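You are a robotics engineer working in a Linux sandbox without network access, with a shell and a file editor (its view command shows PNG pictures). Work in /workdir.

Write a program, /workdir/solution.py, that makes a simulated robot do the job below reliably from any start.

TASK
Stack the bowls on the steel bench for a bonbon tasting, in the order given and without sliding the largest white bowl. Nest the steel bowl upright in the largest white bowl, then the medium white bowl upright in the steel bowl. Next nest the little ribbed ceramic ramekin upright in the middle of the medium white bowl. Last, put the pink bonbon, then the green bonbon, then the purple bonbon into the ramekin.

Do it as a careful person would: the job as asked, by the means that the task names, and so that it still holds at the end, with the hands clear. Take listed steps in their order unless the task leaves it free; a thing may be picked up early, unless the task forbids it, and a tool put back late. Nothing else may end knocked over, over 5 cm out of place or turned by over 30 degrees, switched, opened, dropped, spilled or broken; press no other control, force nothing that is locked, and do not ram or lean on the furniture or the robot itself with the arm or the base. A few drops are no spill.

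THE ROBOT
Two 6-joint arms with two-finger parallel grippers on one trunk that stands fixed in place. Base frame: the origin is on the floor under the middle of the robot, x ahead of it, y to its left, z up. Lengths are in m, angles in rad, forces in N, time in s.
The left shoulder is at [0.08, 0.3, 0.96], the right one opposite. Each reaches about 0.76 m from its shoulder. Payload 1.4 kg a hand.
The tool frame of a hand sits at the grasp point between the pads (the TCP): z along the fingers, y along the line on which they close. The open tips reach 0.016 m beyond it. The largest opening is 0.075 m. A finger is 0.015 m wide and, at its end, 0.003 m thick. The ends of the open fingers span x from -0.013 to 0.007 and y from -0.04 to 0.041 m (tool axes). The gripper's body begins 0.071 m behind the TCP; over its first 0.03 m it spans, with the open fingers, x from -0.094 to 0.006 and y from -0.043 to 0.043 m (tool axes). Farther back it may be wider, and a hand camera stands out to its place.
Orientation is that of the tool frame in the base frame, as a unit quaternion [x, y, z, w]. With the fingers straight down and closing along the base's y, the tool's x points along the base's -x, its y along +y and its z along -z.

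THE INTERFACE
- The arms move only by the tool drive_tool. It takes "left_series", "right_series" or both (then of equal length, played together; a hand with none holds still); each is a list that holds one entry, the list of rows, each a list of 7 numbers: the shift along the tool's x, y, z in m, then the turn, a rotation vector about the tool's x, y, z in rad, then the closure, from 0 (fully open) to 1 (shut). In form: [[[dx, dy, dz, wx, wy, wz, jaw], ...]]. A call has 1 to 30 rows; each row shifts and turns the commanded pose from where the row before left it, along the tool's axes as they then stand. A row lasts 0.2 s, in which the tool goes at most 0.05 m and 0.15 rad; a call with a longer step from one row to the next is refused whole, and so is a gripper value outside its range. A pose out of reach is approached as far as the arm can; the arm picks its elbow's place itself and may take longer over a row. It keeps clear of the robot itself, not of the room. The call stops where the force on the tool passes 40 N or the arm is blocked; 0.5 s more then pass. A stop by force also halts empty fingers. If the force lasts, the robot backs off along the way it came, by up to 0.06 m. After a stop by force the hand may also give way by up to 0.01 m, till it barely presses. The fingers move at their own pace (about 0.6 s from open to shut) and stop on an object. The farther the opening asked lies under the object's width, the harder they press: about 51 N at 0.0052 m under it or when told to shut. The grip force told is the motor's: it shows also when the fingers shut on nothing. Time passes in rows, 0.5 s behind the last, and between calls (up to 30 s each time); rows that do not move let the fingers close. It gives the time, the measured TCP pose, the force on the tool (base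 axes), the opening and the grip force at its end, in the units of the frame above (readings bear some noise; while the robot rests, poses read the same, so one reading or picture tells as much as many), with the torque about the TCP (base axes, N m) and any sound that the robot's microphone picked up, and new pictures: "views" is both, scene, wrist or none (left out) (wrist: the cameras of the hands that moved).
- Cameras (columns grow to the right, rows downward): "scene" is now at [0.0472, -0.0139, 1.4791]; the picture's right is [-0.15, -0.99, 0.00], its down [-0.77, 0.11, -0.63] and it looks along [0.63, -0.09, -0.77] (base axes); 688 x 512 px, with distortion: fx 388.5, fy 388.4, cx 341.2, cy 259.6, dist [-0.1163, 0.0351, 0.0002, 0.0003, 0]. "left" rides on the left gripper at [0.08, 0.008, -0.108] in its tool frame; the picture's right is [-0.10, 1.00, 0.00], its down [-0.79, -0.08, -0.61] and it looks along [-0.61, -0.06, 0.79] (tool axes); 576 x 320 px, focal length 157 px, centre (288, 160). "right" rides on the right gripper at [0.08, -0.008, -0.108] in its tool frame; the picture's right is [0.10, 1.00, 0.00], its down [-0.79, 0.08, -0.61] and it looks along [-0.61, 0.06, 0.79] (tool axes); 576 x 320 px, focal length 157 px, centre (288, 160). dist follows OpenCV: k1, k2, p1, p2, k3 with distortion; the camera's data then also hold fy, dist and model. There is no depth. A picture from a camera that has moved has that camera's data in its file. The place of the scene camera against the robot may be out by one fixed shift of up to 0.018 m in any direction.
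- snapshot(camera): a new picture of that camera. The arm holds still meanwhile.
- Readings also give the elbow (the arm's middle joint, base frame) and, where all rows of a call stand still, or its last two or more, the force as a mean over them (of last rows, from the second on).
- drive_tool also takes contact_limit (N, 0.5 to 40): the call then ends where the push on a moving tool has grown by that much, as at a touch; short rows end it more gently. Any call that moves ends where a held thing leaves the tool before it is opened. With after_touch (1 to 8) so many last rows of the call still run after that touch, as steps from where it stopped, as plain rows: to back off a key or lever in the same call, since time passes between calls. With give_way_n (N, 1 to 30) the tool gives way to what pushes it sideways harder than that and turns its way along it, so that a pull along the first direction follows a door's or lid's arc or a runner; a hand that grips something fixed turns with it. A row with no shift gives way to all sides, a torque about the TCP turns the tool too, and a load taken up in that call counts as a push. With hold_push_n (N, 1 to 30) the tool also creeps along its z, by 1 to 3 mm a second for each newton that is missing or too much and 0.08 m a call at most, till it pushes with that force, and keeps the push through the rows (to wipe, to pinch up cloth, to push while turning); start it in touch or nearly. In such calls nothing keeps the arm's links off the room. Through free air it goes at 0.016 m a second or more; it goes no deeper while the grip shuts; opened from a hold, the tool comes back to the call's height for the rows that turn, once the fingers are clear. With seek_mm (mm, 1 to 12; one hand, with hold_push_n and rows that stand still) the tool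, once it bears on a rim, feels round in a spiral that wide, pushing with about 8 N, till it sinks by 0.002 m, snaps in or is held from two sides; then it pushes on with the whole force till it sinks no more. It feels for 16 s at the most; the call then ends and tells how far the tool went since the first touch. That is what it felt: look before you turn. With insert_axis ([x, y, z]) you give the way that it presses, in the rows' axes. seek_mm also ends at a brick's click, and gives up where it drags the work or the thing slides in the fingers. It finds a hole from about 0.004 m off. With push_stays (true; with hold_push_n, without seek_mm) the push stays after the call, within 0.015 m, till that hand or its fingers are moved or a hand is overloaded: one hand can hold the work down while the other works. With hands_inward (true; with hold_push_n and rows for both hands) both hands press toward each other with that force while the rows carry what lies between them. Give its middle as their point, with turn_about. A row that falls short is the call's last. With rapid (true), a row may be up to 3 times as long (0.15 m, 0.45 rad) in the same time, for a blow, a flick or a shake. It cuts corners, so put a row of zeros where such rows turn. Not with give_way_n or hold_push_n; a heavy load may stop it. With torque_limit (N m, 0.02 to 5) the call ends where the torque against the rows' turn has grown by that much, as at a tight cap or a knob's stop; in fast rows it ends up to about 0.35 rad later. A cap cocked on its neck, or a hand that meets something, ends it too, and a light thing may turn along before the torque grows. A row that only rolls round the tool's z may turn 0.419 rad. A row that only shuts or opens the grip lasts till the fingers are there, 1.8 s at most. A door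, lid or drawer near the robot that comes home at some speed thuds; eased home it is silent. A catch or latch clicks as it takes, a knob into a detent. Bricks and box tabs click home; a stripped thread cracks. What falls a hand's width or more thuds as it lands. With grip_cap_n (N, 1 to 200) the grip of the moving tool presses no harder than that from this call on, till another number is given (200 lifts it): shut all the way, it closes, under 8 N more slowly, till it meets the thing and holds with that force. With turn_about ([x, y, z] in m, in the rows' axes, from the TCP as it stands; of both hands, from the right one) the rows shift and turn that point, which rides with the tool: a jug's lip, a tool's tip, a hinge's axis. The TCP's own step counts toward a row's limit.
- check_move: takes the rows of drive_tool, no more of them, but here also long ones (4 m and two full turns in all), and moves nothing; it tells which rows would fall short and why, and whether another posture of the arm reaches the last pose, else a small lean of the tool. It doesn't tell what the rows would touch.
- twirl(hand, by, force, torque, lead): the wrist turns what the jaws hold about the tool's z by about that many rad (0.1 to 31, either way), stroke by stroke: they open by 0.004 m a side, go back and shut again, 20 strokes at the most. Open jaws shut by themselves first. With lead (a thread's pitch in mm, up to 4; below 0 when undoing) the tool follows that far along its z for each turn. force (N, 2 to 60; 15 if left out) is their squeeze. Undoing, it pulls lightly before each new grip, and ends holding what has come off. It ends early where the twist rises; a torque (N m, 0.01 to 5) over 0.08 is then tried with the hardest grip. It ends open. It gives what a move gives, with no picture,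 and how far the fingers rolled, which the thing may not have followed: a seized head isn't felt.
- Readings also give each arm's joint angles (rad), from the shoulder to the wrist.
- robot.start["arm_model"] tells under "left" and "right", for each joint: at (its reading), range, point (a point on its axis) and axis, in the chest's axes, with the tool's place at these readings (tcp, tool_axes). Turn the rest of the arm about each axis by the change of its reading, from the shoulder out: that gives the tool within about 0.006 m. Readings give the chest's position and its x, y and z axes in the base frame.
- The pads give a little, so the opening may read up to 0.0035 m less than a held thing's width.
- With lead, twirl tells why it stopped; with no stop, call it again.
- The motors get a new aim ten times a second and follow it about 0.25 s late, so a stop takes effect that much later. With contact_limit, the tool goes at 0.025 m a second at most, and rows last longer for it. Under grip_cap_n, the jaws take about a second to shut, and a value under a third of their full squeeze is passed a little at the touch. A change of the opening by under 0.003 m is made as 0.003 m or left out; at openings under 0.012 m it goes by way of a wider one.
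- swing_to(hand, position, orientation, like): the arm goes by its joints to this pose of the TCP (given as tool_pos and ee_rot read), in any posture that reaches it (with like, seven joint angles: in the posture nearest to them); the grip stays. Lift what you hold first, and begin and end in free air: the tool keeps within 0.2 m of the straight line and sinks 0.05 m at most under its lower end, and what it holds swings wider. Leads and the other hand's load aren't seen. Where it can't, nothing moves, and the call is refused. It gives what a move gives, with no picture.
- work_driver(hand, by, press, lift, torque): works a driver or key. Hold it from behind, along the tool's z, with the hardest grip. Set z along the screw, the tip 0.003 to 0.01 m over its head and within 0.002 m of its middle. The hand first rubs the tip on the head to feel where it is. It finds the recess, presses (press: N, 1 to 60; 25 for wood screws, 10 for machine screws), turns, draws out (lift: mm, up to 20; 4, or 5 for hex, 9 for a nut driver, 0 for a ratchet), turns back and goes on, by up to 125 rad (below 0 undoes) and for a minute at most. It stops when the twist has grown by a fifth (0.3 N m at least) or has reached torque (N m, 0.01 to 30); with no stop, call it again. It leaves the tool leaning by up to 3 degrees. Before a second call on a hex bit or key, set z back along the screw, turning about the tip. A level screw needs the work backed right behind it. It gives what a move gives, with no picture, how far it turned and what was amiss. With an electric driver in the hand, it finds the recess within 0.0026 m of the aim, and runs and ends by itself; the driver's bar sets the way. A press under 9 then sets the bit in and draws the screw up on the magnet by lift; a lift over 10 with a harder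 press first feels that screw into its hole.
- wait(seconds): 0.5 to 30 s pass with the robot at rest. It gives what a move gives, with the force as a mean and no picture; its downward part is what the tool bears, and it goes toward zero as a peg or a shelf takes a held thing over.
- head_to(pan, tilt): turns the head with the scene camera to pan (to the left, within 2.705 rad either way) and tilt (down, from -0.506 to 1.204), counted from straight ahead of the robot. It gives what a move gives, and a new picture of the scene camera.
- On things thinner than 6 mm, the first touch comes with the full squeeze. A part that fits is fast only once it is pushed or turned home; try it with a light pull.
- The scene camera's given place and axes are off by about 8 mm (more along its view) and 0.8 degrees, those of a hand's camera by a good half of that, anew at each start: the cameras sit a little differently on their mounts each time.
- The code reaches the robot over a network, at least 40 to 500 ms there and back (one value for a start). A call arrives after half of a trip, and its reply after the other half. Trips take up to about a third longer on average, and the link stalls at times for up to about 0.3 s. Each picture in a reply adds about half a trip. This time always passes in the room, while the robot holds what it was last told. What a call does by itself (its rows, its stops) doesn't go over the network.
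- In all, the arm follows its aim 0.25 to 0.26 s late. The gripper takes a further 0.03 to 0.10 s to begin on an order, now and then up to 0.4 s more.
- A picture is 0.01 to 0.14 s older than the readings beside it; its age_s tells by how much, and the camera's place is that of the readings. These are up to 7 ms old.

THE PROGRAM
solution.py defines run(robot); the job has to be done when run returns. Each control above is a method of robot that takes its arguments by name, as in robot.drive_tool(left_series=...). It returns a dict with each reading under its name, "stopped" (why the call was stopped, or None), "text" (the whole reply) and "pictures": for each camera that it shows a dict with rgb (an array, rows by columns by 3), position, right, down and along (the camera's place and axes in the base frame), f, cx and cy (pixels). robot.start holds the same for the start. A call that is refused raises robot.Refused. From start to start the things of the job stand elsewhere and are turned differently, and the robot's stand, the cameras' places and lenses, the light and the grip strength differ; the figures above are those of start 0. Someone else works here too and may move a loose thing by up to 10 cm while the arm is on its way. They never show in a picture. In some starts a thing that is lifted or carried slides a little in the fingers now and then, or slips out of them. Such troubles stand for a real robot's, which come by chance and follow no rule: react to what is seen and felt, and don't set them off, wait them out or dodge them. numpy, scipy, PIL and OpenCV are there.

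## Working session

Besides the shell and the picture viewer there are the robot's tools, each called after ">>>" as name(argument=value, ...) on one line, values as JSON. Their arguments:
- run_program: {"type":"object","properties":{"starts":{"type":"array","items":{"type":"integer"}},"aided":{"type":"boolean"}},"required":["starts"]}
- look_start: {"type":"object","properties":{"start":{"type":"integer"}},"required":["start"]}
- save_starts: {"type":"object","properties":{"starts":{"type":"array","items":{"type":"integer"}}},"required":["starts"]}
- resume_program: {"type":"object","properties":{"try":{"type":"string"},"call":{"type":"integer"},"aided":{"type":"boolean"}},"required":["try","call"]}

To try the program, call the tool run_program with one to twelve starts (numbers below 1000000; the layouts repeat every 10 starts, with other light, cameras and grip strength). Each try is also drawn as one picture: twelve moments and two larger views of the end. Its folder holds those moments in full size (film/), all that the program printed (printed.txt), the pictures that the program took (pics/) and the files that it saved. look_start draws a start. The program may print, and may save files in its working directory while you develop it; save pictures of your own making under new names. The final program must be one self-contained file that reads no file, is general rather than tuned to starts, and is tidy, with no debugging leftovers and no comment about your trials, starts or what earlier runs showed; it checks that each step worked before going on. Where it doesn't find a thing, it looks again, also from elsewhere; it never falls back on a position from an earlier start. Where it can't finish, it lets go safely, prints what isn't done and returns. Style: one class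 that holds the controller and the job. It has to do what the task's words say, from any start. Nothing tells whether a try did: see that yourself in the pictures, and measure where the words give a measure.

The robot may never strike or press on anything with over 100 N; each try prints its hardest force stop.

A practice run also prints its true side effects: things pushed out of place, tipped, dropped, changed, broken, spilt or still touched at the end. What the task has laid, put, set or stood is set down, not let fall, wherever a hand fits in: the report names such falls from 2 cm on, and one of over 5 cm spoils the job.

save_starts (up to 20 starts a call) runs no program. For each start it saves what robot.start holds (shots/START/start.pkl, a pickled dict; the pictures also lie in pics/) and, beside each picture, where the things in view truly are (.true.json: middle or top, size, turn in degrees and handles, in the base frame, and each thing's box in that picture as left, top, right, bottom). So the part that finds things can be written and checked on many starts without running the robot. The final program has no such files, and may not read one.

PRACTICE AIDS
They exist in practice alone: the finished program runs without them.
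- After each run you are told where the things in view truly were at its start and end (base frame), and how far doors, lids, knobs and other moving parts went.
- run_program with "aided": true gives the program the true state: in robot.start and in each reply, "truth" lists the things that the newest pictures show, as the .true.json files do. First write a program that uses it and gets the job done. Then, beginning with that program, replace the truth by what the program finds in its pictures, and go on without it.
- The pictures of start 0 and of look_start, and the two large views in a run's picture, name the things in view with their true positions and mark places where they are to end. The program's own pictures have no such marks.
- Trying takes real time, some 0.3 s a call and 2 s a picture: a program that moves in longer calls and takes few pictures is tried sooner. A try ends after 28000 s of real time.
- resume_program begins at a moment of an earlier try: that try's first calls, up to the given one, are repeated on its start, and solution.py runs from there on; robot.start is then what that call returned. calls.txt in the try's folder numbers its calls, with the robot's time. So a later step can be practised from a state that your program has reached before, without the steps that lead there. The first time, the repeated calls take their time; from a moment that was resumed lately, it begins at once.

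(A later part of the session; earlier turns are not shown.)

```bash
cd /workdir/dev; cat src/b_see.py
```

```text
class BowlStacker:
    """Holds what is known of the robot and the bench, drives the arms and does the job.

    A step that does not go as planned raises RuntimeError; the job then looks anew and goes on from what it finds.
    """

    def __init__(self, robot):
        self.robot = robot
        names = ['scene', *SHAPES] + [hand + part for hand in SIDE for part in ('', ' joints', ' camera')]
        self.slot = {name: slice(6 * i, 6 * i + 6) for i, name in enumerate(names)}
        self.state = np.zeros(6 * len(names))
        self.covariance = np.zeros((len(self.state),) * 2)
        self.frames, self.strays, self.footprints = {}, [], []
        self.handled, self.passed_on, self.laid = set(), set(), set()
        self.head, self.tries, self.misses, self.checked = None, Counter(), {}, False
        self.arms = {hand: SimpleNamespace(q=None, command=None, bias=np.zeros(6), closure=0.0, opening=WIDEST,
                                           squeeze=0, parked=False, calibrated=False) for hand in SIDE}
        self.read(robot.start)
        self.attach('scene', None, camera_pose(robot.start['pictures']['scene']))
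        self.doubt('scene', 0.009, 0.009)
        for hand in SIDE:
            tool = arm_frames(hand, self.arms[hand].q)[-1]
            self.attach(hand + ' camera', hand, inverse(tool) @ camera_pose(robot.start['pictures'][hand]))
            self.doubt(hand + ' camera', 0.005, 0.003)
            self.doubt_arm(hand)

    # What is known: each frame hangs on a parent, with a small correction that is part of the filter's state.

    def attach(self, name, parent, before, after=rigid()):
        self.frames[name] = SimpleNamespace(parent=parent, before=before, after=after)
        slot = self.slot[name]
        self.state[slot] = self.covariance[slot] = self.covariance[:, slot] = 0

    def doubt(self, name, turn, shift):
        """Adds this much uncertainty to a frame."""
        slot = self.slot[name]
        self.covariance[slot, slot] += np.diag(np.r_[turn * np.ones(3), shift * np.ones(3)] ** 2)

    def doubt_arm(self, hand):
        """The joints may be off by some degrees, but so that the TCP is off by millimetres only."""
        self.doubt(hand + ' joints', 0.04, 0.04)
        self.doubt(hand, 0.015, 0.01)
        q = arm_joints(hand, pointing([0.55, 0.2 * SIDE[hand], 1.0], 0, 0.8))
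        slope = derivative(lambda state: self.hand_pose(hand, q, state)[..., :3, 3], self.state)[1]
        self.covariance = self.solve(slope / 0.01, np.zeros(3))[1]

    def hand_pose(self, hand, q, state):
        error = state[..., self.slot[hand]]
        return arm_frames(hand, q + state[..., self.slot[hand + ' joints']])[-1] @ rigid(error[..., :3], error[..., 3:])

    def pose(self, name, state=None):
        """The true pose of a hand, a camera or a thing (at the middle of its foot)."""
        state = self.state if state is None else state
        if name is None:
            return np.eye(4)
        if name in SIDE:
            return self.hand_pose(name, self.arms[name].q, state)
        frame, error = self.frames[name], state[..., self.slot[name]]
        return self.pose(frame.parent, state) @ frame.before @ rigid(error[..., :3], error[..., 3:]) @ frame.after

    def place_of(self, name):
        return self.pose(name)[:3, 3]

    def known(self, names=SHAPES):
        return [name for name in names if name in self.frames]

    def missing(self, names=SHAPES):
        return [name for name in names if name not in self.frames]

    def contents(self, parent):
        """The things in a bowl or a hand, or with None those on the bench."""
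        return [name for name in self.known() if self.frames[name].parent == parent]

    def held(self, hand):
        return next(iter(self.contents(hand)), None)

    def carried(self, name):
        return name in SIDE or name is not None and self.carried(self.frames[name].parent)

    def forget(self, name):
        for other in self.contents(name):
            self.forget(other)
        self.frames.pop(name, None)

    def stand(self, name, place, spread=0.01):
        """Notes that a thing stands on the bench."""
        self.attach(name, None, rigid(shift=[*place[:2], BENCH]))
        self.doubt(name, 0.002, np.array([spread, spread, 0.0003]))

    def nest(self, name, bowl, offset, spread):
        """Notes that a thing lies in a bowl, about this far from its middle; a bowl may tilt about its rim's middle."""
        up = SHAPES[name].height * Z
        top = rigid(shift=self.seat(bowl) + offset * [1, 1, 0] + up)
        self.attach(name, bowl, inverse(self.pose(bowl)) @ top, rigid(shift=-up))
        self.doubt(name, 15 * spread * (name in BOWLS), np.array([spread, spread, 0.4 * spread]))

    def seat(self, target):
        """Where a thing's foot comes to rest: the target is a bowl or a spot on the bench."""
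        return self.place_of(target) + SHAPES[target].floor * Z if isinstance(target, str) else target

    def root(self):
        values, vectors = np.linalg.eigh(self.covariance)
        return vectors * np.sqrt(np.maximum(values, 0))

    def solve(self, slope, misfit):
        """The state and its covariance after measurements of unit variance."""
        root = self.root()
        scaled = slope @ root
        gain = root @ np.linalg.inv(np.eye(len(root)) + scaled.T @ scaled)
        return self.state + gain @ (scaled.T @ misfit), gain @ root.T

    def read(self, reply):
        """Takes in the readings; the arms' errors drift as they move."""
        for hand, arm in self.arms.items():
            tool = rigid(Rotation.from_quat(reply[hand + '_ee_rot']).as_rotvec(), reply[hand + '_tool_pos'])
            q = arm_joints(hand, tool)
            if arm.q is not None:
                drift = np.minimum(0.3 * np.abs(q - arm.q), 0.002) + 0.012 * np.abs(q - arm.q)
                self.doubt(hand + ' joints', drift[:3], drift[3:])
                self.doubt(hand, 0.3 * drift.max(), 0.1 * drift.max())
            arm.q, arm.opening, arm.squeeze = q, reply[hand + '_opening'], reply[hand + '_gripper_force']

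    # Fitting what is known to the pictures.

    def project(self, view, name, points, state):
        return to_pixels(view, apply(inverse(self.pose(view.camera, state)) @ self.pose(name, state), points))

    def point_at(self, view, pixel, height):
        """Where the ray through a pixel comes down to this height."""
        camera = self.pose(view.camera)
        ray = camera[:3, :3] @ to_ray(view, pixel)
        return camera[:3, 3] + ray * (height - camera[2, 3]) / min(ray[2], -1e-6)

    def robot_balls(self, state):
        """Centres and radii of balls that cover the arms."""
        balls = []
        for hand, arm in self.arms.items():
            shoulder, elbow, wrist, _, _ = arm_frames(hand, arm.q + state[self.slot[hand + ' joints']])
            tool, fingers = self.pose(hand, state), finger_points(arm.opening)
            plate = [(x, y, z) for x in np.linspace(-0.085, -0.01, 5) for y in (-0.04, 0, 0.04) for z in (-0.07, -0.09)]
            parts = ((shoulder, np.linspace(ZERO, UPPER_ARM * Z, 8), 0.055),
                     (elbow, np.linspace(ZERO, [-0.058, 0, 0.014], 3), 0.068),
                     (elbow, np.linspace([-0.058, 0, 0.014], FOREARM * Z, 10), 0.052),
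                     (wrist, np.linspace([0, 0, WRIST], [-0.075, 0, WRIST], 4), 0.045),
                     (tool, np.linspace([-0.044, 0, -0.11], -TCP, 4), 0.036),
                     (tool, np.array(plate), 0.02),
                     (tool, fingers, 0.003 - 0.08 * fingers[:, 2]),
                     (tool, camera_stalk(hand), np.r_[[0.009] * 10, 0.022]))
            balls += [np.c_[apply(frame, centres), radius * np.ones(len(centres))] for frame, centres, radius in parts]
        return np.vstack(balls)

    def behind_bowls(self, view, name, points, state):
        """Which of these points a bowl other than the named one hides."""
        eye, hidden = self.pose(view.camera, state)[:3, 3], np.zeros(len(points), bool)
        for bowl in set(self.known(BOWLS)) - {name}:
            into_bowl = inverse(self.pose(bowl, state))
            hidden |= behind_wall(SHAPES[bowl], apply(into_bowl, points), apply(into_bowl, eye[None])[0])
        return hidden

    def in_sight(self, view, name, points, state, balls):
        """Which of a frame's points lie within the picture, with no bowl and no part of the robot in front."""
        camera, points = self.pose(view.camera, state), apply(self.pose(name, state), points)
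        eye, local = camera[:3, 3], apply(inverse(camera), points)
        pixels = to_pixels(view, local)
        seen = (local[:, 2] > 0.02) & (pixels > 4).all(1) & (pixels < view.size - 5).all(1)
        seen &= ~self.behind_bowls(view, name, points, state)
        if name not in SIDE:
            balls = balls[np.linalg.norm(balls[:, :3] - eye, axis=1) > 0.04]
            centres = balls[:, :3] - eye
            depth = unit(points - eye) @ centres.T
            covered = ((centres ** 2).sum(1) - depth ** 2 < balls[:, 3] ** 2) & (depth > 0)
            seen &= ~(covered & (depth < np.linalg.norm(points - eye, axis=1)[:, None] + 0.004)).any(1)
        return seen

    def contours(self, pairs, state):
        """The stretches of outline that should show in each view, of bowls and of a hand's own fingers."""
        found, balls = [], self.robot_balls(state)
        for view, name in pairs:
            if name in BOWLS:
                eye = (inverse(self.pose(name, state)) @ self.pose(view.camera, state))[:3, 3]
                points, tangents = outline(SHAPES[name], eye, max(4 * np.linalg.norm(eye) / view.focal[0], 0.003))
            elif view.camera == name + ' camera':
                edges = [edge + Y * self.arms[name].opening / 2 for edge in FINGER_EDGES]
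                points, tangents = sample(edges + [edge * [1, -1, 1] for edge in edges], 0.003)
            else:
                continue
            seen = self.in_sight(view, name, points, state, balls)
            if seen.sum() >= 11:
                points, tangents = points[seen], tangents[seen]
                pixels, ahead = (self.project(view, name, at, state) for at in (points, points + tangents * MM))
                found.append(SimpleNamespace(view=view, name=name, share=seen.mean(), points=points, pixels=pixels,
                                             normals=unit(ahead - pixels)[:, ::-1] * [1, -1]))
        return found

    def normal_slope(self, contour, state):
        """How a contour's pixels move along their normals as the state changes."""
        slope = derivative(partial(self.project, contour.view, contour.name, contour.points), state)[1]
        return np.einsum('nc,nck->nk', contour.normals, slope)

    def patches_in(self, bowl, view, name):
        """The patches of a bonbon's colour that show within a bowl's rim."""
        foot, thing = self.place_of(bowl), SHAPES[bowl]
        return [blob for blob in view.blobs[name] if blob.area > 20 and thing.radius - thing.wall
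                > np.linalg.norm((self.point_at(view, blob.middle, foot[2] + thing.height) - foot)[:2])]

    def sightings(self, pairs, state):
        """For each bonbon that should show, how far off the patch of its colour lies, if there is one nearby."""
        found, balls = [], self.robot_balls(state)
        for view, name in pairs:
            if name not in BONBONS:
                continue
            points = skin(SHAPES[name])
            seen = self.in_sight(view, name, points, state, balls)
            if seen.mean() < 0.25:
                continue
            pixels, slope = derivative(partial(self.project, view, name, points), state)
            (middle, area), whole = patch(pixels[seen]), patch(pixels)[1]
            if area < max(0.35 * whole, 25):
                continue
            sighting = SimpleNamespace(view=view, name=name, share=seen.mean() ** 2, slope=slope[seen].mean(0),
                                       misfit=None)
            for blob in sorted(view.blobs[name], key=lambda blob: blob.area):
                if 0.45 * area < blob.area < 1.7 * whole and np.linalg.norm(blob.middle - middle) < 2 + whole ** 0.5:
                    sighting.misfit = blob.middle - middle
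                    sighting.noise = 0.4 + whole ** 0.5 * (0.03 + 0.25 * (1 - min(area, blob.area) / whole))
            found.append(sighting)
        return found

    def search(self, pairs):
        """The likely state whose outlines lie best on the pictures' edges, found by annealed sampling."""
        contours, root = self.contours(pairs, self.state), self.root()
        if not contours:
            return self.state
        slope = np.vstack([self.normal_slope(contour, self.state) for contour in contours]) @ root
        _, pixels, directions = np.linalg.svd(slope / 10, full_matrices=False)
        directions, pixels = directions[pixels > 0.7], pixels[pixels > 0.7]
        if not len(pixels):
            return self.state
        random = np.random.default_rng(0)
        draws = random.normal(size=(3000 if pixels[0] > 6 else 600, len(pixels))) * 1.2
        draws[0] = 0
        for blur in np.geomspace(np.clip(pixels[0] / 3, 2, 6), 1.2, 12 if pixels[0] > 6 else 6):
            states = self.state + draws @ directions @ root.T
            score = -0.5 * (draws ** 2).sum(1)
            for contour in contours:
                at = self.project(contour.view, contour.name, contour.points[::2], states)
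                gap = edge_distance(contour.view, at, contour.normals[::2])
                score += (1 / (1 + (gap / blur) ** 2)).sum(1)
            best = draws[np.argsort(-score)[:40]]
            jitter = np.minimum(blur / pixels, 0.6) * random.uniform(0.2, 1.5, (800, 1))
            draws = np.vstack([best, np.repeat(best, 20, axis=0) + random.normal(size=jitter.shape) * jitter])
        return self.state + best[0] @ directions @ root.T

    def refine(self, pairs, state):
        """The state and its covariance with the outlines pulled on to edges and the bonbons on to their patches."""
        for reach in 4, 3, 2.5, 2.5:
            slopes, misfits = [np.zeros((1, len(state)))], [np.zeros(1)]
            for contour in self.contours(pairs, state):
                offset, clarity = nearest_edges(contour.view, contour.pixels, contour.normals, reach)
                weight = np.sqrt(clarity / (1 + (3 * offset / reach) ** 2) / (1 + len(offset) / 25)) / 0.5
                slopes.append(self.normal_slope(contour, state) * weight[:, None])
                misfits.append(offset * weight)
            sightings = [sighting for sighting in self.sightings(pairs, state) if sighting.misfit is not None]
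            slopes += [sighting.slope / sighting.noise for sighting in sightings]
            misfits += [sighting.misfit / sighting.noise for sighting in sightings]
            slope = np.vstack(slopes)
            state, covariance = self.solve(slope, np.concatenate(misfits) + slope @ (state - self.state))
        return state, covariance

    def marks(self, pairs, state):
        """For each thing in each view: the share of it that is in sight, the part of that which the picture bears
        out, and how far that is beyond chance."""
        contours = self.contours(pairs, state)
        for mark in contours:
            mark.support = (edge_distance(mark.view, mark.pixels, mark.normals) < 1.2).mean()
            mark.weight = (mark.support - 0.3) * len(mark.pixels) ** 0.5
        sightings = self.sightings(pairs, state)
        for mark in sightings:
            mark.support = float(mark.misfit is not None and np.linalg.norm(mark.misfit) < 3 * mark.noise)
            mark.weight = 3 * mark.support
        return contours + sightings

    def fit(self, views, names):
        """Updates the state from the things that are about where they were expected. Gives for each thing the
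        cameras that saw it, how well it fits, whether a camera missed it, and whether it is clearly not there."""
        pairs, absent = [(view, name) for view in views for name in names], set()
        while True:
            state, covariance = self.refine(pairs, self.search(pairs))
            marks = self.marks(pairs, state)
            worst = min(marks, key=lambda mark: mark.support, default=None)
            if worst is None or worst.support >= 0.45:
                break
            pairs = [(view, name) for view, name in pairs if view is not worst.view or name != worst.name]
            if worst.support < 0.35 and worst.share > 0.5:
                absent.add(worst.name)
        self.state, self.covariance = state, covariance
        verdicts = {}
        for name in self.known(names):
            own, parent = [mark for mark in marks if mark.name == name and mark.weight > 1.4], self.frames[name].parent
            cameras = {mark.view.camera for mark in own}
            if name in BONBONS and parent in BOWLS:
                cameras |= {view.camera for view in views if self.patches_in(parent, view, name)}
            verdicts[name] = SimpleNamespace(cameras=cameras, missed=name in absent,
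                                             gone=name in absent and not cameras,
                                             support=max([mark.support for mark in own], default=0),
                                             weight=sum(mark.weight for mark in own))
        return verdicts

    def update(self, views, hands=()):
        """Fits all that is known to the views. A bowl in a bowl or a hand may have shifted there and gets a wider
        search if it fits badly."""
        for name in self.known():
            held = self.frames[name].parent in SIDE
            self.doubt(name, 0.015 * (held and name in BOWLS), 0.0015 if held else np.array([0.0005, 0.0005, 0]))
        verdicts = self.fit(views, self.known() + list(hands))
        for name in self.known(BOWLS):
            parent = self.frames[name].parent
            if parent in BOWLS and verdicts[name].gone or parent in SIDE and verdicts[name].support < 0.7:
                before = self.state.copy(), self.covariance.copy()
                self.doubt(name, 0.15, 0.008)
                wider = self.fit(views, self.known())
                if wider[name].weight > verdicts[name].weight + 0.8:
                    verdicts = wider
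                else:
                    self.state, self.covariance = before
        return verdicts

    def forget_gone(self, verdicts, names):
        for name in names:
            if name in self.frames and verdicts[name].gone and not self.carried(name):
                self.forget(name)

    # Finding things.

    def gap_around(self, points, name):
        """How far a thing that stood at these points would be from the other things on the bench."""
        gaps = [np.linalg.norm(points[..., :2] - self.place_of(other)[:2], axis=-1) - SHAPES[other].radius
                for other in self.contents(None) if other != name]
        return np.min(gaps + [np.ones(points.shape[:-1])], axis=0) - SHAPES[name].radius

    def try_bowl(self, views, name, guesses):
        """Keeps the guess at which a bowl's whole outline fits best, if it fits well."""
        pairs, results = [(view, name) for view in views], []
        for guess in guesses:
            guess()
            state, covariance = self.refine(pairs, self.search(pairs))
            weight = sum(mark.weight for mark in self.marks(pairs, state) if mark.support > 0.55)
            results.append((weight, self.frames.pop(name), state, covariance))
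        best = max(results, key=lambda result: result[0], default=[0])
        if best[0] > 2.3 * len(views):
            _, self.frames[name], self.state, self.covariance = best

    def likely_places(self, view, name):
        """The free places on the bench at which a bowl's rim would lie best on the picture's edges."""
        thing = SHAPES[name]
        grid = np.stack(np.meshgrid(np.arange(0.4, 0.85, 0.004), np.arange(-0.8, 0.8, 0.004), [BENCH]), -1)[:, :, 0]
        free = within_reach(grid, BOWL_REACH) & (self.gap_around(grid, name) > -0.035)
        rims = grid[free][:, None] + ring(thing.radius - thing.wall / 2, thing.height, circle(40))
        pixels = to_pixels(view, apply(inverse(self.pose(view.camera)), rims))
        normals = (np.roll(pixels, 1, axis=1) - np.roll(pixels, -1, axis=1))[..., ::-1] * [1, -1]
        score = np.zeros(free.shape)
        score[free] = (1 / (1 + (edge_distance(view, pixels, normals) / 1.5) ** 2)).mean(1)
        peaks = (score == maximum_filter(score, 7)) & free
        return grid[peaks][np.argsort(-score[peaks])[:4]]

    def small_on_bench(self, view, patches):
        """The places of those patches that can be a bonbon on the bench, by their size and by the bowls around."""
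        for blob in patches:
            place = self.point_at(view, blob.middle, BENCH + 0.008)
            depth = apply(inverse(self.pose(view.camera)), place[None])[0, 2]
            width = np.sqrt(4 * blob.area / np.pi) * depth / view.focal[0]
            if within_reach(place, BONBON_REACH) and 0.018 < width < 0.042:
                if not self.behind_bowls(view, None, place[None] + 0.01 * Z, self.state)[0]:
                    yield place

    def find_on_bench(self, views, name):
        """Searches the last of these views for a bowl's outline or a bonbon's colour."""
        view = views[-1]
        if name in BOWLS:
            self.try_bowl([view], name, [partial(self.stand, name, place) for place in self.likely_places(view, name)])
        else:
            places = list(self.small_on_bench(view, view.blobs[name]))
            if places:
                self.stand(name, min(places, key=lambda place: place[0]))

    def find_in_bowls(self, views, name):
        """Searches the larger bowls for a thing; the last of these views is from above."""
        view = views[-1]
        if name in BOWLS:
            nests = [bowl for bowl in self.known(BOWLS[:BOWLS.index(name)]) if not self.contents(bowl)]
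            return self.try_bowl(views, name, [partial(self.nest, name, bowl, ZERO, 0.01) for bowl in nests])
        for bowl in self.known(BOWLS)[::-1]:
            patches, seat, around = self.patches_in(bowl, view, name), self.seat(bowl), SHAPES[bowl]
            if patches:
                offset = self.point_at(view, max(patches, key=lambda blob: blob.area).middle, seat[2] + 0.012) - seat
                room = around.radius - around.wall - SHAPES[name].radius
                return self.nest(name, bowl, offset * min(1, room / max(np.linalg.norm(offset[:2]), MM)), 0.005)

    def find_missing(self, views, find):
        """Searches for all that is not known. A find on the bench is dropped if another camera shows nothing there."""
        self.forget_gone(self.update(views), SHAPES)
        sought = self.missing()
        for name in sought:
            find(views, name)
        verdicts = self.update(views) if self.known(sought) else {}
        self.forget_gone(verdicts, sought)
        for name in set(sought) & set(self.contents(None)):
            if verdicts[name].missed:
                self.forget(name)
            else:
                self.footprints += list(self.place_of(name) + ring(SHAPES[name].foot, 0, circle(12)))

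    def find_strays(self, view):
        """Notes the other sweets that lie in the way."""
        for place in self.small_on_bench(view, blobs(view.hsv, *STRAY_HUE)):
            if self.gap_around(place, PURPLE) > -0.01:
                self.strays = [other for other in self.strays if np.linalg.norm(other - place) > 0.02] + [place]
```

```bash
cd /workdir/dev; cat src/c_act.py | head -300
```

```text
    def snapshot(self, camera):
        picture = self.robot.snapshot(camera=camera)['pictures'][camera]
        if camera in SIDE:
            return make_view(camera + ' camera', picture)
        self.frames[camera].before = camera_pose(picture)
        return make_view(camera, picture)

    def turn_head(self, pan):
        """Turns the head; most of the scene camera's error goes along with it."""
        if pan != self.head:
            self.head = pan
            self.robot.head_to(pan=pan, tilt=0.75)
            self.read(self.robot.wait(seconds=0.5))
            self.doubt('scene', 0.002, 0.002)

    def scan(self, pan):
        self.turn_head(pan)
        view = self.snapshot('scene')
        self.find_missing([view], self.find_on_bench)
        self.find_strays(view)
        self.turn_head(0)

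    def peer(self, hand, pose, find):
        """Searches from this pose of a hand, if the hands are empty."""
        if not any(map(self.held, SIDE)):
            self.travel(hand, pose)
            self.find_missing([self.snapshot('scene'), self.snapshot(hand)], find)
            self.park(hand)

    def survey(self):
        """Looks for all that is not known: straight ahead, down into the bowls with a hand rolled so that its camera
        sees steeply, with the head turned, and with each hand's camera along the bench."""
        self.scan(0)
        if self.missing(self.handled) and LARGE in self.frames:
            above = self.place_of(LARGE) + 0.19 * Z
            hand = min(SIDE, key=lambda hand: span(hand, above))
            pose = pointing(above - 0.02 * outward(hand, above), heading(hand, above), 0.6)
            self.peer(hand, pose @ rigid(SIDE[hand] * np.pi / 2 * Z), self.find_in_bowls)
        for pan in 0.4, -0.4:
            if self.missing():
                self.scan(pan)
        for hand, side in SIDE.items():
            if self.missing():
                self.peer(hand, pointing([0.52, 0.3 * side, 1.1], -0.5 * side, 0.7), self.find_on_bench)
        for name in self.missing(self.laid) if RAMEKIN in self.frames else ():
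            print(f'The {name} is not seen; it was let go in the {RAMEKIN} and shows nowhere else.')
            self.nest(name, RAMEKIN, -0.022 * X, 0.004)

    def look(self, hand, needed):
        """Updates all from the scene camera and this hand's camera, and checks that the needed thing is in its place.
        Another thing that is not seen on the bench is sought there, and else taken to be hidden."""
        views = [self.snapshot('scene'), self.snapshot(hand)]
        verdicts = self.update(views, [hand] * (not self.arms[hand].calibrated))
        if needed and (verdicts[needed].gone or not verdicts[needed].cameras and not any(map(self.held, SIDE))):
            self.forget(needed)
            raise RuntimeError(f'The {needed} is not seen where it was expected.')
        for name in self.contents(None):
            if verdicts[name].gone:
                frame, before = self.frames.pop(name), (self.state.copy(), self.covariance.copy())
                self.find_on_bench(views[:1], name)
                if name not in self.frames:
                    self.frames[name], (self.state, self.covariance) = frame, before
        return verdicts

    # Moving.

    def joints_for(self, hand, poses):
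        """The joint readings at which the hand truly has these poses."""
        error = self.state[self.slot[hand]]
        return arm_joints(hand, poses @ inverse(rigid(error[:3], error[3:]))) - self.state[self.slot[hand + ' joints']]

    def slack(self, hand, poses):
        """How far the joints stay from the ends of their ranges."""
        q = self.joints_for(hand, poses)
        return np.minimum(q - LIMITS[:, 0], LIMITS[:, 1] - q).min(-1)

    def in_hand(self, hand):
        """The pose of what a hand holds, in the hand's axes."""
        return inverse(self.pose(hand)) @ self.pose(self.held(hand))

    def leaned(self, hand, pose):
        """The pose, with the hand leaned out no more than it takes to reach it; what it holds keeps its place."""
        held = self.held(hand)
        pivot = pose @ self.in_hand(hand) @ rigid(shift=SHAPES[held].height / 2 * Z) if held else pose
        turns = along(np.cross(outward(hand, pose[:3, 3]), Z), np.radians(np.arange(0, 45, 0.5)))
        options = turned(pose, turns, pivot[:3, 3])
        return options[np.argmax(np.minimum(self.slack(hand, options), 0))]

    def swing(self, hand, q):
        """Sends the arm to these joint angles outright, after which its commanded pose is known."""
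        pose = self.arms[hand].command = arm_frames(hand, q)[-1]
        self.read(self.robot.swing_to(hand=hand, position=pose[:3, 3].tolist(), like=np.insert(q, 2, 0).tolist(),
                                      orientation=Rotation.from_matrix(pose[:3, :3]).as_quat().tolist()))

    def send(self, hand, poses, **options):
        """Leads the commanded pose through these poses, one row each."""
        arm, rows = self.arms[hand], []
        for pose in poses:
            for part in between(arm.command, pose, 0.045):
                turn, shift = difference(arm.command, part)
                rows.append([*shift.tolist(), *turn.tolist(), arm.closure])
                arm.command = part
        for first in range(0, len(rows), 30):
            reply = self.robot.drive_tool(views='none', **{hand + '_series': [rows[first:first + 30]]}, **options)
            self.read(reply)
            trouble = reply['stopped'] or next((key for key in reply if 'out of reach' in key), None)
            if trouble:
                self.swing(hand, np.clip(arm.q + arm.bias, *LIMITS.T))
                raise RuntimeError(f'The {hand} arm stopped: {trouble}')

    def drive(self, hand, goals, pace):
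        """Moves through these joint readings. The command leads each moving joint by its dead band, and every joint
        by its bias, which is learnt from where the joints come to rest."""
        arm = self.arms[hand]
        start, sense, commands = arm.q, np.zeros(6), []
        for goal in goals:
            turn, shift = difference(arm_frames(hand, start)[-1], arm_frames(hand, goal)[-1])
            length = max(np.linalg.norm(shift), np.linalg.norm(turn) / 4, np.abs(goal - start).max() / 6)
            sense = np.where(np.abs(goal - start) > 0.0015, np.sign(goal - start), sense)
            commands += list(np.linspace(start, goal, int(length / pace) + 2)[1:] + arm.bias + DEAD_BAND * sense)
            start = goal
        arm.parked = False
        self.send(hand, arm_frames(hand, np.array(commands + commands[-1:]))[-1])
        arm.bias = np.clip(arm.bias + 0.5 * (goals[-1] - arm.q), -MOST_BIAS, MOST_BIAS)

    def follow(self, hand, poses, pace, corrections):
        """Takes the hand through these true poses, then corrects what is left of the error. The shoulder has the
        widest dead band, so the elbow and the wrist make up for its small errors."""
        arm = self.arms[hand]
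        goals = [np.clip(self.joints_for(hand, self.leaned(hand, pose)), *LIMITS.T) for pose in poses]
        self.drive(hand, goals, pace)
        for _ in range(corrections):
            turn, shift = difference(*arm_frames(hand, np.array([arm.q, goals[-1]]))[-1])
            if np.linalg.norm(shift) < 0.0015 and np.linalg.norm(turn) < 0.018:
                break
            self.drive(hand, [goals[-1] + np.clip((arm.q - goals[-1])[1], -0.005, 0.005) * STRETCH], pace)

    def move(self, hand, pose, corrections, pace=0.01):
        self.follow(hand, between(self.pose(hand), pose), pace, corrections)

    def travel(self, hand, goal, come_down=True):
        """Goes up, across and down to the goal, clear of all that is or may be on the bench. An empty hand stays
        high; a load is carried low and rises only where something is in its way."""
        start, body, held = self.pose(hand), hand_points(hand, self.arms[hand].opening), self.held(hand)
        relief = np.maximum(self.relief(0.012), BENCH + max([0] + [SHAPES[name].height for name in self.missing()]))
        path = np.array([start, *between(start, goal, 0.02)])
        if held:
            body = np.vstack([body, apply(self.in_hand(hand), skin(SHAPES[held]))])
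        else:
            path[:, 2, 3] = path[:, 2, 3].max()
        apart = np.linalg.norm(path[:, None, :2, 3] - path[:, :2, 3], axis=-1)
        for _ in range(3):
            rise = clearing_rise(np.array([self.leaned(hand, pose) for pose in path]), body, relief) + 0.013
            path[:, 2, 3] += np.maximum((rise - (CLIMB if held else 0) * apart).max(1), 0)
        down = between(path[-1], goal) if come_down else []
        self.follow(hand, [*between(start, path[0]), *path[1:], *down], 0.025, 0)

    def set_jaws(self, hand, opening, **options):
        arm = self.arms[hand]
        arm.closure = float(np.clip(1 - opening / WIDEST, 0, 1))
        reply = self.robot.drive_tool(views='none', **{hand + '_series': [[[0] * 6 + [arm.closure]]]}, **options)
        self.read(reply)
        if reply['stopped']:
            arm.command = arm_frames(hand, arm.q)[-1]

    def ease(self, hand, bias):
        """Lets the arm rest where it is, without pressing."""
        arm = self.arms[hand]
        arm.bias = bias
        self.send(hand, [arm_frames(hand, arm.q + bias)[-1]] * 2)

    def touch_down(self, hand, pose):
        """Lowers the fingertips on to the bench at this pose and leaves them pressing lightly, straight down."""
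        arm = self.arms[hand]
        self.move(hand, raised(pose, 0.006), 2)
        bias = arm.bias
        self.move(hand, raised(pose, -0.005), 0)
        self.ease(hand, bias - self.sag(hand, CORNER, 1.3))
        arm.bias = bias

    def let_go(self, hand, opening):
        """Opens the fingers. With half the bias for the load, the joints' friction holds the hand still both before
        and after."""
        self.ease(hand, self.arms[hand].bias / 2)
        self.set_jaws(hand, opening)
        self.arms[hand].bias = np.zeros(6)

    def park(self, hand):
        if not self.arms[hand].parked:
            self.travel(hand, parking_pose(hand))
            self.arms[hand].parked = True

    def clear_view(self):
        """Brings both hands from in front of the bench to the sides."""
        up = [[0, 0, -0.04, 0, 0, 0, 0]] * 2
        self.read(self.robot.drive_tool(left_series=[up], right_series=[up], views='none'))
        for hand, arm in self.arms.items():
            self.swing(hand, arm_joints(hand, parking_pose(hand)))
            arm.parked = True

    def calibrate(self, hand):
        """Finds where a hand and its camera truly are by a look at the bowls and at its own fingers."""
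        self.park(OTHER[hand])
        self.set_jaws(hand, WIDEST)
        for distance, height in (0.2, 0.18), (0.26, 0.16), (0.15, 0.21):
            foot = self.place_of(LARGE)
            self.travel(hand, pointing(foot - distance * outward(hand, foot) + height * Z, heading(hand, foot), 0.6))
            if hand + ' camera' in self.look(hand, LARGE)[LARGE].cameras:
                self.arms[hand].calibrated = True
                return
        raise RuntimeError(f"The {hand} hand's camera does not find the {LARGE}.")

    # Planning.

    def relief(self, margin):
        """A height map of the bench in cells of a mm, with all things that are in no hand widened by the margin."""
        heights = np.zeros(MAP_SIZE, np.float32)
        things = [(SHAPES[name], self.pose(name)) for name in self.known() if not self.carried(name)]
        for thing, pose in things + [(SHAPES[PINK], rigid(shift=place)) for place in self.strays]:
            top = top_heights(thing, margin)
            dx, dy = np.mgrid[-len(top):len(top) + 1, -len(top):len(top) + 1]
            own = top[np.minimum(np.rint(np.hypot(dx, dy)).astype(int), len(top) - 1)]
            own += pose[2, 3] - BENCH + (pose[2, 0] * dx + pose[2, 1] * dy) * MM
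            row, column = cell(apply(pose, Z[None] * thing.height)[0])
            cells = np.clip(row + dx, 0, MAP_SIZE[0] - 1), np.clip(column + dy, 0, MAP_SIZE[1] - 1)
            heights[cells] = np.maximum(heights[cells], own)
        return heights + BENCH

    def strain(self, hand, poses):
        """A cost for poses near the arm's limits or with the wrist in the scene camera's way."""
        slack = self.slack(hand, poses)
        eye, tips, wrist = self.place_of('scene'), poses[..., :3, 3], apply(poses, -TCP[None])[..., 0, :]
        aside = np.linalg.norm(np.cross(wrist - eye, unit(tips - eye)), axis=-1)
        return np.where(slack > 0, 0.15 / (np.abs(slack) + 0.1), np.inf) + np.maximum(1 - aside / 0.12, 0)

    def rate_takes(self, hand, pose, grips, gape):
        """For each grip its best heading on the thing at this pose: the costs and the grips so turned."""
        options = rigid(along(Z, circle(72))) @ grips[:, None]
        poses = pose @ options
        cost = self.strain(hand, poses)
        able, body = np.isfinite(cost), hand_points(hand, gape)
        tight, loose = (np.maximum(clearing_rise(poses[able], body, self.relief(margin)), 0) for margin in MARGINS)
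        cost[able] += np.where(tight > 0.004, np.inf, tight / MM) + np.minimum(loose / 0.01, 3)
        best = np.arange(len(grips)), cost.argmin(1)
        return cost[best], options[best]

    def slots(self, name, target):
        """Offsets from the seat at which a thing may be set down, with their costs. A bowl may go a little aside to
        leave the outer finger more room. The bonbons lie side by side, the first two at the ramekin's far side."""
        if not isinstance(target, str):
            return ZERO[None], np.zeros(1)
        if name in BOWLS:
            return np.vstack([ZERO, ring(SHAPES[name].play, 0, circle(8))]), np.r_[0, [0.5] * 8]
        seat, offsets = self.seat(target), np.mgrid[-7:8, -7:8, :1].reshape(3, -1).T * 0.003
        offsets = offsets[np.linalg.norm(offsets, axis=1) < 0.023]
        cost = np.zeros(len(offsets))
        for other in set(self.contents(target)) - {name}:
            apart = np.linalg.norm((seat + offsets - self.place_of(other))[:, :2], axis=1)
            cost += np.maximum(0.034 - apart, 0) / 0.0015
        if name != BONBONS[-1]:
            away = outward(min(SIDE, key=lambda hand: span(hand, seat)), seat)
            cost += np.hypot(offsets @ away - 0.015, np.abs(offsets @ np.cross(Z, away)) - 0.017) / 0.002
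        best = np.argsort(cost)[:30]
        return offsets[best], cost[best] - cost.min()

    def rate_lays(self, hand, name, target, grips):
        """For each grip the best way to set the thing down: the costs and its poses at release, seen from the seat."""
        thing, seat = SHAPES[name], self.seat(target)
        offsets, offset_cost = self.slots(name, target)
        tilts = np.radians([-16, -8, 0, 3, 6, 10, 16, 24] if name in BOWLS else [-10, 0, 7, 14, 21, 28, 35, 42])
        drop = thing.foot * np.abs(np.sin(tilts))
        releases = rigid(along(np.cross(outward(hand, seat), Z), tilts), offsets[:, None] + along(Z, drop))
        releases = releases[:, :, None] @ rigid(along(Z, circle(60)))
        base_cost = offset_cost[:, None, None] + np.abs(tilts[:, None]) * (12 if name in BOWLS else 4)
        base_cost, drop = (np.broadcast_to(part, releases.shape[:3]).ravel() for part in (base_cost, drop[:, None]))
        releases = releases.reshape(-1, 4, 4)
        tight, loose = (self.relief(margin) for margin in MARGINS)
        costs, best = np.full(len(grips), np.inf), np.zeros_like(grips)
        for i, grip in enumerate(grips):
            body = hand_points(hand, thing.pinch + RELEASE)
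            if name in BONBONS:
                body = np.vstack([body, apply(inverse(grip), skin(thing) * [0.8, 0.8, 1])])
            poses = rigid(shift=seat) @ releases @ grip
            able = np.flatnonzero(self.slack(hand, poses) > 0)
            if len(able):
                rise = np.maximum(clearing_rise(poses[able], body, tight), 0)
                poses = raised(poses[able], rise)
                fall = rise + drop[able]
                cost = base_cost[able] + (fall / 0.008) ** 2 + (np.maximum(fall - 0.018, 0) / 0.005) ** 2
                cost += self.strain(hand, poses)
                cost += np.clip(clearing_rise(poses, body, loose) / 0.008, 0, 2)
                cost[fall > (0.02 if name in BOWLS and isinstance(target, str) else 0.04)] = np.inf
                choice = cost.argmin()
                costs[i], best[i] = cost[choice], raised(releases[able[choice]], rise[choice])
        return costs, best

    def free_spot(self, name, hands):
        """A free place on the bench, among the places where things have stood, that these hands reach best."""
        grid = np.stack(np.meshgrid(np.arange(0.4, 0.8, 0.01), np.arange(-0.6, 0.6, 0.01), [BENCH]), -1).reshape(-1, 3)
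        bench = cv2.convexHull(np.array(self.footprints, np.float32)[:, :2].copy())
```

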